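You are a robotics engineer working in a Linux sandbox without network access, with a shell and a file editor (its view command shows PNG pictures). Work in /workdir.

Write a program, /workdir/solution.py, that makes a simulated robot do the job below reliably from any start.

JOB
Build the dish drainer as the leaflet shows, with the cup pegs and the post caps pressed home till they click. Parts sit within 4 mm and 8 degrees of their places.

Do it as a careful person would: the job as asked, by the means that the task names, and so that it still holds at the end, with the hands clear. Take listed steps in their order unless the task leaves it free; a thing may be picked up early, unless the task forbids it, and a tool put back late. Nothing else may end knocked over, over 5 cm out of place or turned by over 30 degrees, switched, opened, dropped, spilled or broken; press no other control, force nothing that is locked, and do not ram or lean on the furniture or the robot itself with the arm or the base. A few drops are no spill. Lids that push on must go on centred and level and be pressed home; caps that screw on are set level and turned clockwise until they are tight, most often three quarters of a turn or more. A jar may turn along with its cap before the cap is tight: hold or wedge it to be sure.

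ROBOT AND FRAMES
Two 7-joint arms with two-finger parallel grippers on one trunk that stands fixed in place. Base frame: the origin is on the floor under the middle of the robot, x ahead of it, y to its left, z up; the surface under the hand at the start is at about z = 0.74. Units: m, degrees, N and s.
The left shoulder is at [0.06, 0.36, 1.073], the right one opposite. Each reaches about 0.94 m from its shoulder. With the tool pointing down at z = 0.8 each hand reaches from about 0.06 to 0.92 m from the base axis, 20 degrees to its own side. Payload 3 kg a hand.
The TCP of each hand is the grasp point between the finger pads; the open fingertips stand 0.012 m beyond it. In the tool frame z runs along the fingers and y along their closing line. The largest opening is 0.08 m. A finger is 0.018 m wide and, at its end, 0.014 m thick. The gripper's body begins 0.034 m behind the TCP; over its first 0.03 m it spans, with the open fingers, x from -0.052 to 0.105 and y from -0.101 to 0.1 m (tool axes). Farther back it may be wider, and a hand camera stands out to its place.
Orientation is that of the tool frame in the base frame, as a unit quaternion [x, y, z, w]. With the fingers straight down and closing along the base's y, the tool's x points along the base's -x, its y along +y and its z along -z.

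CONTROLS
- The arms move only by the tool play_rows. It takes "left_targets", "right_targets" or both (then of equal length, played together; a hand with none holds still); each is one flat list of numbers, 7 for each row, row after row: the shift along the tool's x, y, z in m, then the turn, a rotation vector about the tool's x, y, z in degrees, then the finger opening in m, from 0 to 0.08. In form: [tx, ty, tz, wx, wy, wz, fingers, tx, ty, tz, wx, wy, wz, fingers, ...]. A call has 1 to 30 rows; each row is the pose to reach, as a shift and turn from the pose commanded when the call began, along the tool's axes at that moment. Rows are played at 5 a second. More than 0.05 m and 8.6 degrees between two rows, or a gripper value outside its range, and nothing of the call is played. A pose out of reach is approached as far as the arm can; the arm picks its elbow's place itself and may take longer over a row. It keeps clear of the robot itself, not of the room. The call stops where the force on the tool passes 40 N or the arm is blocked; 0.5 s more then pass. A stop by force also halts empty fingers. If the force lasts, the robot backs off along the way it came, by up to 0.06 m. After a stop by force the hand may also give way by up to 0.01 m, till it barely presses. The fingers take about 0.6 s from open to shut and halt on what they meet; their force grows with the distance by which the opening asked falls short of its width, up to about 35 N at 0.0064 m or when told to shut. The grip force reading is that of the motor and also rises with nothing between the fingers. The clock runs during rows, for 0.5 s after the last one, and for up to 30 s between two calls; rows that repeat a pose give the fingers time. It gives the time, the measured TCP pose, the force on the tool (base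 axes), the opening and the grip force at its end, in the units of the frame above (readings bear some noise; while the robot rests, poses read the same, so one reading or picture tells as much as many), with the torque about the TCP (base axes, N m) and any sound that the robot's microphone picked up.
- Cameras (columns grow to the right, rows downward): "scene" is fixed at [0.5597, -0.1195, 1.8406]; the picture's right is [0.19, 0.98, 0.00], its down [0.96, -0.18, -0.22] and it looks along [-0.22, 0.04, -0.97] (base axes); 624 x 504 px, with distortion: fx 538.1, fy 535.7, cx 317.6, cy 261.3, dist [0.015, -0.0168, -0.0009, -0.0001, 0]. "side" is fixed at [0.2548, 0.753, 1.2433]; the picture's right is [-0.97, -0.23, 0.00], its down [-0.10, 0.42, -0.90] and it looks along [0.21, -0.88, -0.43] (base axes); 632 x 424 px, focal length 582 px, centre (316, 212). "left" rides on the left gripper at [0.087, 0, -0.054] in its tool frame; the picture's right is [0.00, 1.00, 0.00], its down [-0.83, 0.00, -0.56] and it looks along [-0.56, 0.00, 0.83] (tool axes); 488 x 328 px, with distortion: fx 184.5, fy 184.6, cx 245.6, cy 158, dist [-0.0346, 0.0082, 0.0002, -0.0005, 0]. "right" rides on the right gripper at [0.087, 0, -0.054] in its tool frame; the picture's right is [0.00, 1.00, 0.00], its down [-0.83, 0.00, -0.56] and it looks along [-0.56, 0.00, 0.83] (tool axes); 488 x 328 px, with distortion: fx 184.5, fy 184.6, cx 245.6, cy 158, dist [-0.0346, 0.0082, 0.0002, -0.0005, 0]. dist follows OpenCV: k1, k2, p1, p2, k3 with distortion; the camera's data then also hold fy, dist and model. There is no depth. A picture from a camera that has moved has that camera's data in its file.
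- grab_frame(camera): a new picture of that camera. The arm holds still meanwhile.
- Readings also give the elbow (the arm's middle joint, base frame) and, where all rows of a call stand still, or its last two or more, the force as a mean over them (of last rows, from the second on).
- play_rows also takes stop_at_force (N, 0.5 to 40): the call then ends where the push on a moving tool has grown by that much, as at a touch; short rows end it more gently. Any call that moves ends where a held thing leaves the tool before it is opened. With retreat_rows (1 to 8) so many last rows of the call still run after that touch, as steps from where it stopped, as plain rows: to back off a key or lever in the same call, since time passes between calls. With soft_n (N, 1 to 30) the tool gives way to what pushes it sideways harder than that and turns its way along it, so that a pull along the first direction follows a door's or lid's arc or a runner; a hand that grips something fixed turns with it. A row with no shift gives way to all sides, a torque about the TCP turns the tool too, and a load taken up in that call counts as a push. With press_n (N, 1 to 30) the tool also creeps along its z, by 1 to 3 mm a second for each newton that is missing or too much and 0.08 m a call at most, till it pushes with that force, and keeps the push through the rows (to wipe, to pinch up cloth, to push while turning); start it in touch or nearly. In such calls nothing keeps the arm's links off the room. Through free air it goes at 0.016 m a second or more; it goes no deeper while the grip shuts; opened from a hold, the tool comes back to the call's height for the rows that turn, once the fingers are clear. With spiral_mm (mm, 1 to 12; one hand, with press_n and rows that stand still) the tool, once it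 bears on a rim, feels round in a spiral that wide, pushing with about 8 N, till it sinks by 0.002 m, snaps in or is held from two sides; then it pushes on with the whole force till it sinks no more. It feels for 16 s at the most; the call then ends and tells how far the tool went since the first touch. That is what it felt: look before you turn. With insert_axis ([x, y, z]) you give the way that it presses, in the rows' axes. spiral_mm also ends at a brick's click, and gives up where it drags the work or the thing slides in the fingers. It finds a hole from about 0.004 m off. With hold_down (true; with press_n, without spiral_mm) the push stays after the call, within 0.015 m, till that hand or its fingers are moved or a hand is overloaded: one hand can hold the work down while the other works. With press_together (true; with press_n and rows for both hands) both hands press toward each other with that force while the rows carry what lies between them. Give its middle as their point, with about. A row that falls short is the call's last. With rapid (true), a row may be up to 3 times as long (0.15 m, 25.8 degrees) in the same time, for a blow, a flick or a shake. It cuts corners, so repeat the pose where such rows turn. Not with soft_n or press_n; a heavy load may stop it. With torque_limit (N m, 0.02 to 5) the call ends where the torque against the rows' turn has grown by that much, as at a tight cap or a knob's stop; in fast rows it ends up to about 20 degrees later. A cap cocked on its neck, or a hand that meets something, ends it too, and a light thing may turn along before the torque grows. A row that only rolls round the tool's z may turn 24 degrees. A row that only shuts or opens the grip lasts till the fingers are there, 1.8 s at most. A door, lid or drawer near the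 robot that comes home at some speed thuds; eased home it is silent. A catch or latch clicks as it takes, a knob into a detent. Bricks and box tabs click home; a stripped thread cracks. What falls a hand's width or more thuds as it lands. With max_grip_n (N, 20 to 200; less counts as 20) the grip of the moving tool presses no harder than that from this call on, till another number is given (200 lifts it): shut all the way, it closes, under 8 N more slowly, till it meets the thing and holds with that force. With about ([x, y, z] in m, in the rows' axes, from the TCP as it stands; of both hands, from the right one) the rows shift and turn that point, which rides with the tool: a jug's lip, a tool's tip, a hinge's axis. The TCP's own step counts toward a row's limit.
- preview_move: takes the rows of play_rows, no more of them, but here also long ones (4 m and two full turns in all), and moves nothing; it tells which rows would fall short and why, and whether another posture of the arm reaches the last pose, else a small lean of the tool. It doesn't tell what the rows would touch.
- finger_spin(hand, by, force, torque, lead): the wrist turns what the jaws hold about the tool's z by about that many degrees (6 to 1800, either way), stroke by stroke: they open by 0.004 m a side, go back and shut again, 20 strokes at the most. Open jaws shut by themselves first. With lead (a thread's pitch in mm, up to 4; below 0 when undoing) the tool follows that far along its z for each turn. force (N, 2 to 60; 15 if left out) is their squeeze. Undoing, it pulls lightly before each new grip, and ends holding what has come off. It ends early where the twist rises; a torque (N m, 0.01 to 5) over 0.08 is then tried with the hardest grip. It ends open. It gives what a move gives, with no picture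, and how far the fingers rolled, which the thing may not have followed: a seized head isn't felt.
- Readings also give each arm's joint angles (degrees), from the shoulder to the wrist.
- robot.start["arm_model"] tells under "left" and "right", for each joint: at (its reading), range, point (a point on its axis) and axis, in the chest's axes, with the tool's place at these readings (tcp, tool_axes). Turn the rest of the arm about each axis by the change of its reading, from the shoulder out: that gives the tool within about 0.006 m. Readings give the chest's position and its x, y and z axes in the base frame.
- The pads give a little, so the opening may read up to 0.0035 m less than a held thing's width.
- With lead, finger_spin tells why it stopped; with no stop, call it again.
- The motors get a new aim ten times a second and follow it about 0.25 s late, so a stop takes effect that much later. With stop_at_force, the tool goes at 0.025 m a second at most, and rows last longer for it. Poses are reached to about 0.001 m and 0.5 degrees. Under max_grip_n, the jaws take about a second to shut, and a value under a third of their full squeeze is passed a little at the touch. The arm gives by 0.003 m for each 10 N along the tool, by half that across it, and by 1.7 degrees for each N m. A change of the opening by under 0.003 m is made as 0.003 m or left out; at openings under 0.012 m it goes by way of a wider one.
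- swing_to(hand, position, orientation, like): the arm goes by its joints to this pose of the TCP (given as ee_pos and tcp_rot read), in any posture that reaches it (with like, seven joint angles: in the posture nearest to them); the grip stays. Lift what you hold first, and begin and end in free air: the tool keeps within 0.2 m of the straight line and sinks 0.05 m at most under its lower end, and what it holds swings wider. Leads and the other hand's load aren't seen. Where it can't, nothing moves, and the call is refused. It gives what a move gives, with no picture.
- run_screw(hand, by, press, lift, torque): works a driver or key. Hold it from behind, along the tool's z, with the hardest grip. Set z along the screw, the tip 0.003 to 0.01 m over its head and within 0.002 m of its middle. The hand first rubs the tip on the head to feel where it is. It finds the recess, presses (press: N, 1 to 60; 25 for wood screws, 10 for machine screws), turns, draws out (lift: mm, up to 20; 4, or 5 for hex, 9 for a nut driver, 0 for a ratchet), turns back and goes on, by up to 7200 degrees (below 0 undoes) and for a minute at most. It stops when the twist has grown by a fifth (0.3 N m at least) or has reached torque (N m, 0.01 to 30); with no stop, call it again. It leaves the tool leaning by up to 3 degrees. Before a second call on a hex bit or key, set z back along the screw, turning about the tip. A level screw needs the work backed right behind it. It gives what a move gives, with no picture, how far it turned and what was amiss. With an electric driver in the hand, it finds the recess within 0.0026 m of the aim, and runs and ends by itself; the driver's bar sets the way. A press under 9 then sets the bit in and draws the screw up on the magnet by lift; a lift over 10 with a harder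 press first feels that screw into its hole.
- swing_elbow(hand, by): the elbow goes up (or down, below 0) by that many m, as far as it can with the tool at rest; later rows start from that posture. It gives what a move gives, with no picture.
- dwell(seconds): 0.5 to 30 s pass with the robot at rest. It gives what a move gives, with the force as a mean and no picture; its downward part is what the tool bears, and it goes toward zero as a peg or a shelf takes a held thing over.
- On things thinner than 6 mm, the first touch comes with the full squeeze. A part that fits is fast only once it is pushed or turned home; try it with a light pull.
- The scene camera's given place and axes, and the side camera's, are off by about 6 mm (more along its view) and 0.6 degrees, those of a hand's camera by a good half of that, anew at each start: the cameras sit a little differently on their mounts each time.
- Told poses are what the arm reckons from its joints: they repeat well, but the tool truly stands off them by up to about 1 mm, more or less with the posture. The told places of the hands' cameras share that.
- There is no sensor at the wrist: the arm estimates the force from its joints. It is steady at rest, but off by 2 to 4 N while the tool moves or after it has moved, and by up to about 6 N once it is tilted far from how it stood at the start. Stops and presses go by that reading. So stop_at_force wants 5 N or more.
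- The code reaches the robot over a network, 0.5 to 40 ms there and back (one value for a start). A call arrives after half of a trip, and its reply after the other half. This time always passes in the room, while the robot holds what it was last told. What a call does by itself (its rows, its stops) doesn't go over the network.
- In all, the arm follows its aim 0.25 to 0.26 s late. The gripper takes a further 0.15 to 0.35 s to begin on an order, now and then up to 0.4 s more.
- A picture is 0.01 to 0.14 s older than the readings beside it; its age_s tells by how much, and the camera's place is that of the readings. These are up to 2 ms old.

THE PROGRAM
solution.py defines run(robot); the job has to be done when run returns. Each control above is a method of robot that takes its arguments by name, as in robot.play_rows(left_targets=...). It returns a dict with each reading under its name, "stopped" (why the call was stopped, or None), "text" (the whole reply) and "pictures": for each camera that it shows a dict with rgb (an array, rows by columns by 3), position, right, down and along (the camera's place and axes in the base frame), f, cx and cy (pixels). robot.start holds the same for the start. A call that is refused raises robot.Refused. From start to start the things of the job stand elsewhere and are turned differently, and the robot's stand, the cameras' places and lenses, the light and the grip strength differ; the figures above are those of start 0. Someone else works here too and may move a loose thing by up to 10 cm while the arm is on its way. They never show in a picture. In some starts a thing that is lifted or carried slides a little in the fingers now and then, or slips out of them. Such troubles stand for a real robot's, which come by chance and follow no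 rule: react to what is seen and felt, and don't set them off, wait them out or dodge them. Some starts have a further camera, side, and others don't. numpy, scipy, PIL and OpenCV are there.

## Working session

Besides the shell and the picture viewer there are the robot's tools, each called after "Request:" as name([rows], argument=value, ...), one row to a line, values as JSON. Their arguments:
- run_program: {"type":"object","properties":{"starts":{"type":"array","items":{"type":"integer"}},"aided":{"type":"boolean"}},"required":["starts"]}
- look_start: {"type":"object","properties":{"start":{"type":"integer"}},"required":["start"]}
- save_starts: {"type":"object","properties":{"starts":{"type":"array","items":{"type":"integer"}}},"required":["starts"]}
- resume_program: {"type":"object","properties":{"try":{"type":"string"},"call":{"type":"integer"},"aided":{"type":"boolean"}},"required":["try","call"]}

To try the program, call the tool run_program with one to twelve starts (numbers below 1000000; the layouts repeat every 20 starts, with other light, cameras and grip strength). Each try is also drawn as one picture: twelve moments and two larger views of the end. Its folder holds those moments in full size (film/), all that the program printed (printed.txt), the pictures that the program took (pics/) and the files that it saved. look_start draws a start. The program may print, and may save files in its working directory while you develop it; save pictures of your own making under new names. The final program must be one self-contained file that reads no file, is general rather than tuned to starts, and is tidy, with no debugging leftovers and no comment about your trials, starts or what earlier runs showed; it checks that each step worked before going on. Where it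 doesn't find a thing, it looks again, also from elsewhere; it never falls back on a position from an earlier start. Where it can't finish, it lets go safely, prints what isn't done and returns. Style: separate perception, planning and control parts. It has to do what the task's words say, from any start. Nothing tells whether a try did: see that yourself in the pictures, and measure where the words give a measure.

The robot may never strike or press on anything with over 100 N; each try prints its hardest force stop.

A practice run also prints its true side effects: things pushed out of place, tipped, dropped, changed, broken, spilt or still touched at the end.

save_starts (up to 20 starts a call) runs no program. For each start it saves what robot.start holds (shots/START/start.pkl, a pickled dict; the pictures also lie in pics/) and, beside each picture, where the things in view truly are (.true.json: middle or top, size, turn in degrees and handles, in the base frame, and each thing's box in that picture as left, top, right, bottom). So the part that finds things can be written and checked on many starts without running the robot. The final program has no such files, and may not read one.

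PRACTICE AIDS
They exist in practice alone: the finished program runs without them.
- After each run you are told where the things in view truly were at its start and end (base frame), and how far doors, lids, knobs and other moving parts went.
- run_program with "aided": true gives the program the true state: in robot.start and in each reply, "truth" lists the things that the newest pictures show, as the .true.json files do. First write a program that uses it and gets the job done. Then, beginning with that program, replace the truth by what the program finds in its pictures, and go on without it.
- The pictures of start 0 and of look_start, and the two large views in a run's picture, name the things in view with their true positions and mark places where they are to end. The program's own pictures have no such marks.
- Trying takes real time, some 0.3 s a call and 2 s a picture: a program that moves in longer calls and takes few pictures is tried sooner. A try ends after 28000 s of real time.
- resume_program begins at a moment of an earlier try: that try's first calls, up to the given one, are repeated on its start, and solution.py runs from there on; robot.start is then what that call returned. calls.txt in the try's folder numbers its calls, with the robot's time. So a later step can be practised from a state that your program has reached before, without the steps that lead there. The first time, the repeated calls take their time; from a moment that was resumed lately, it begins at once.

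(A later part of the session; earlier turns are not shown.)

View /workdir/pics/a.png

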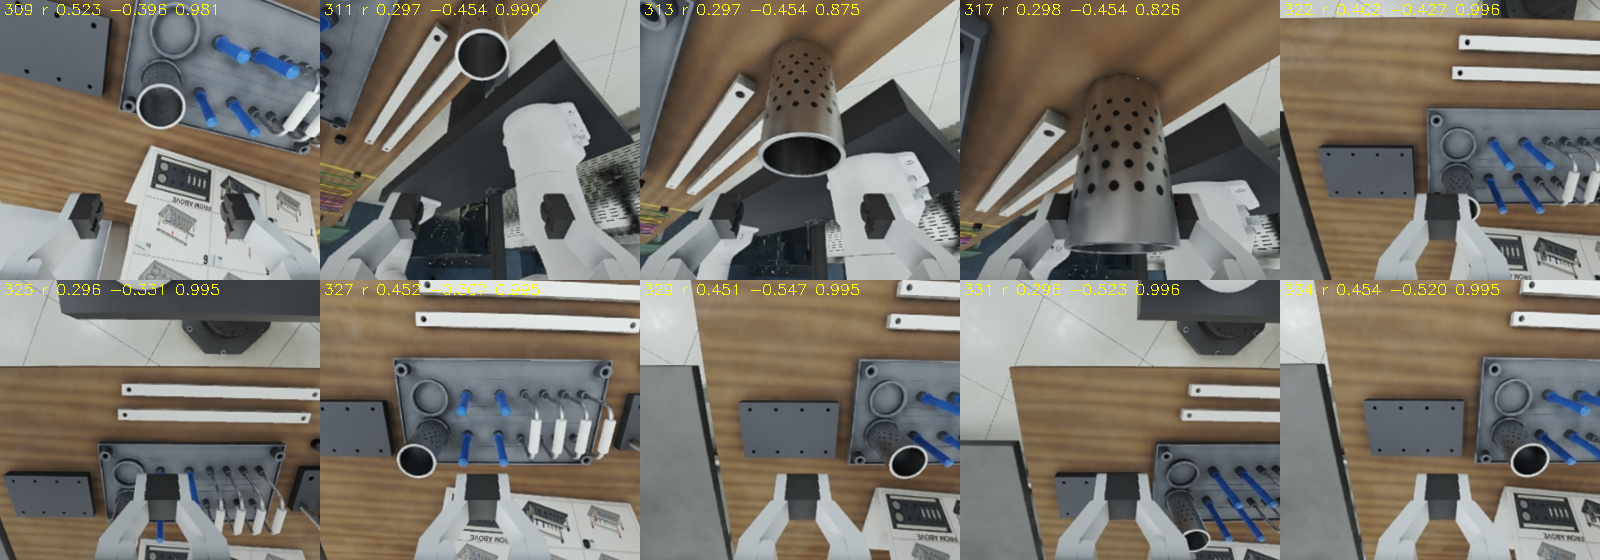

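View /workdir/pics/b.png

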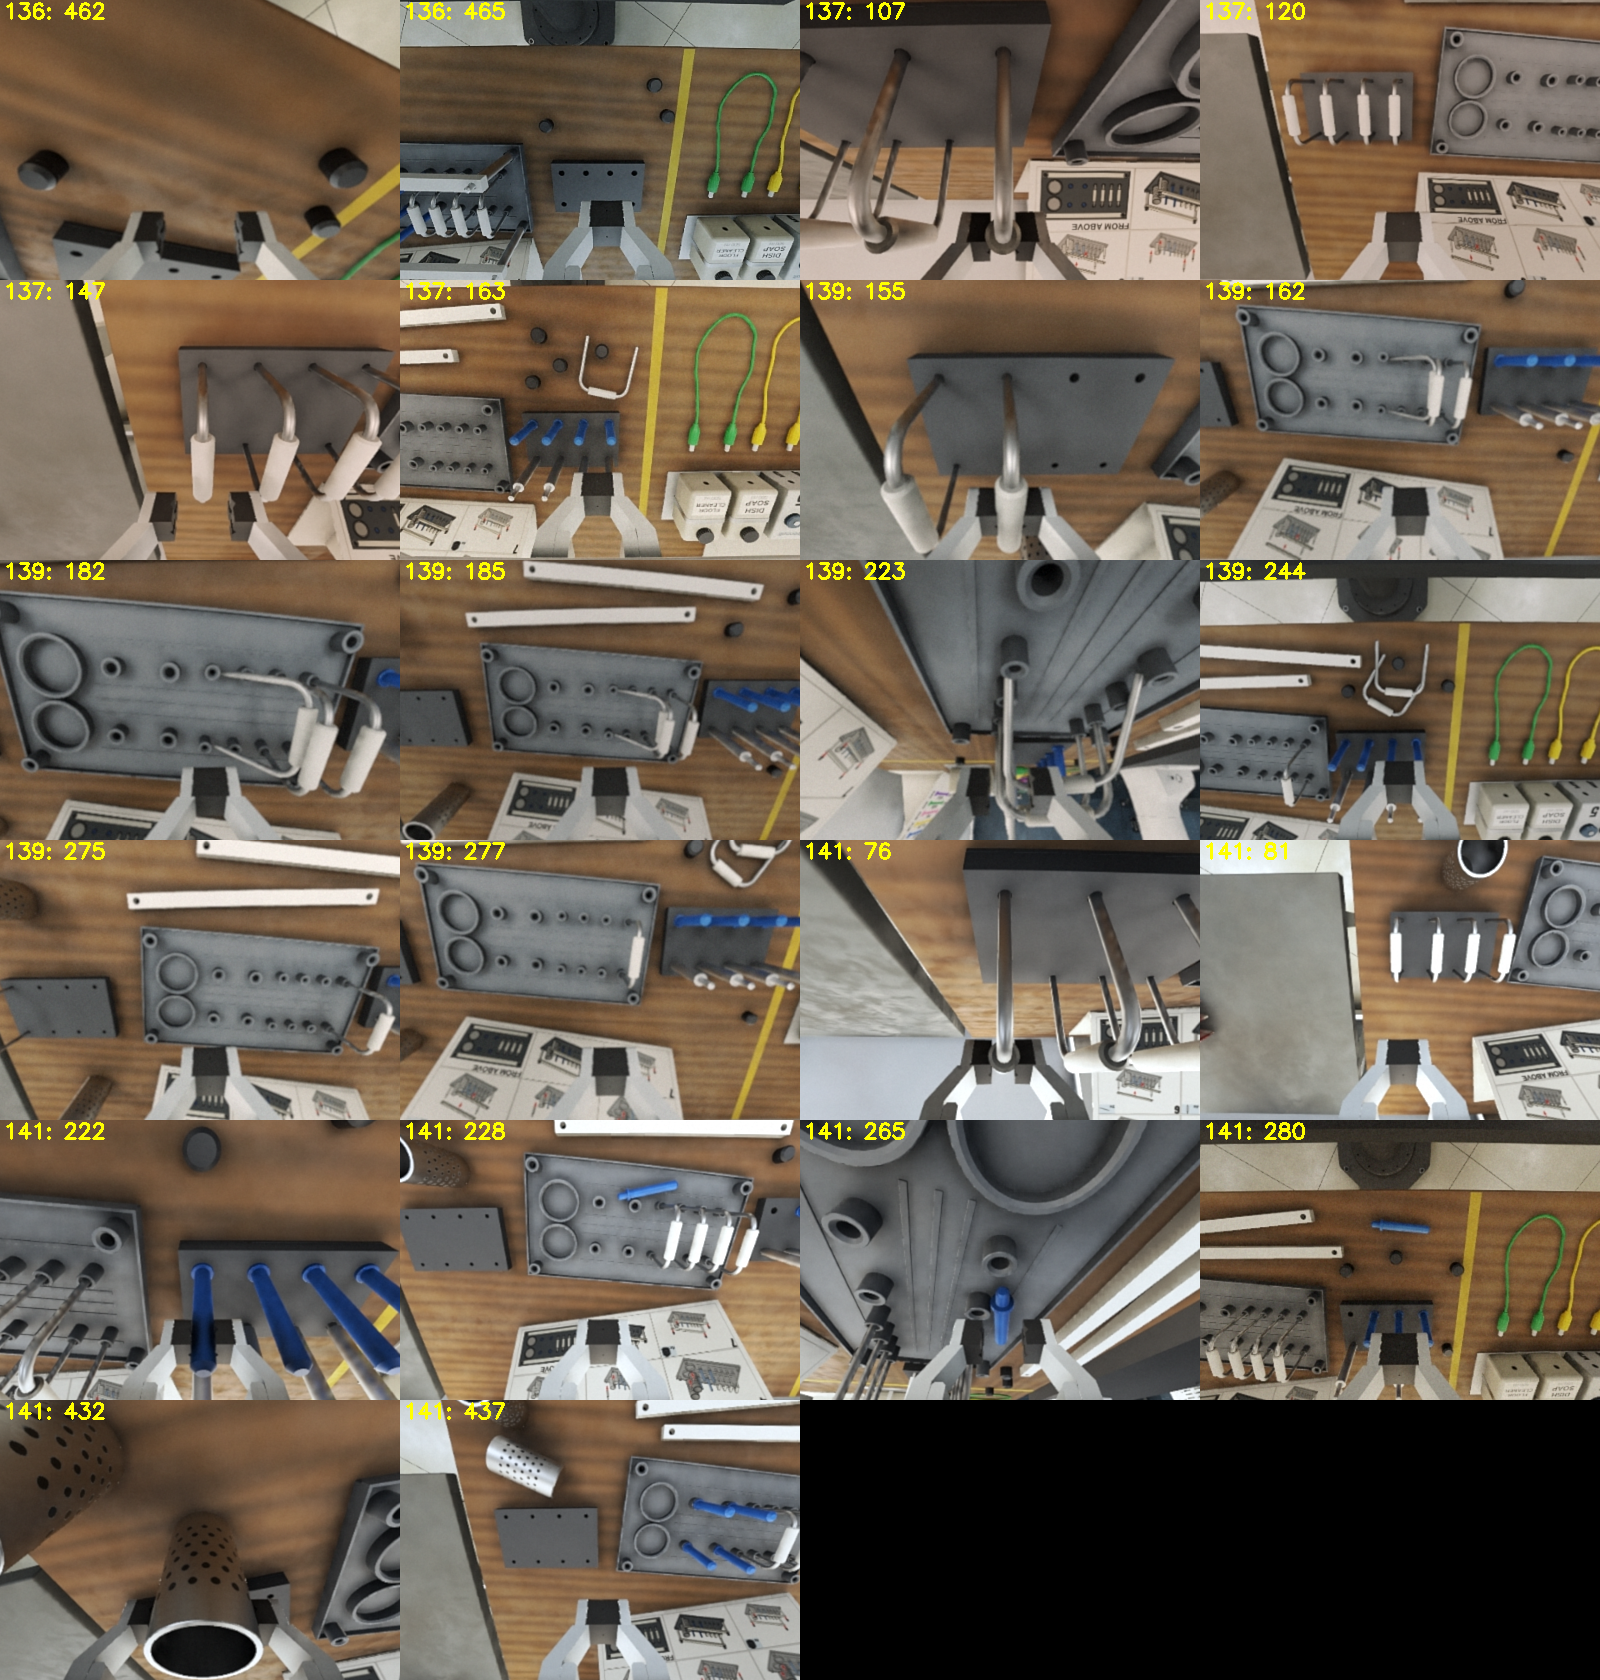

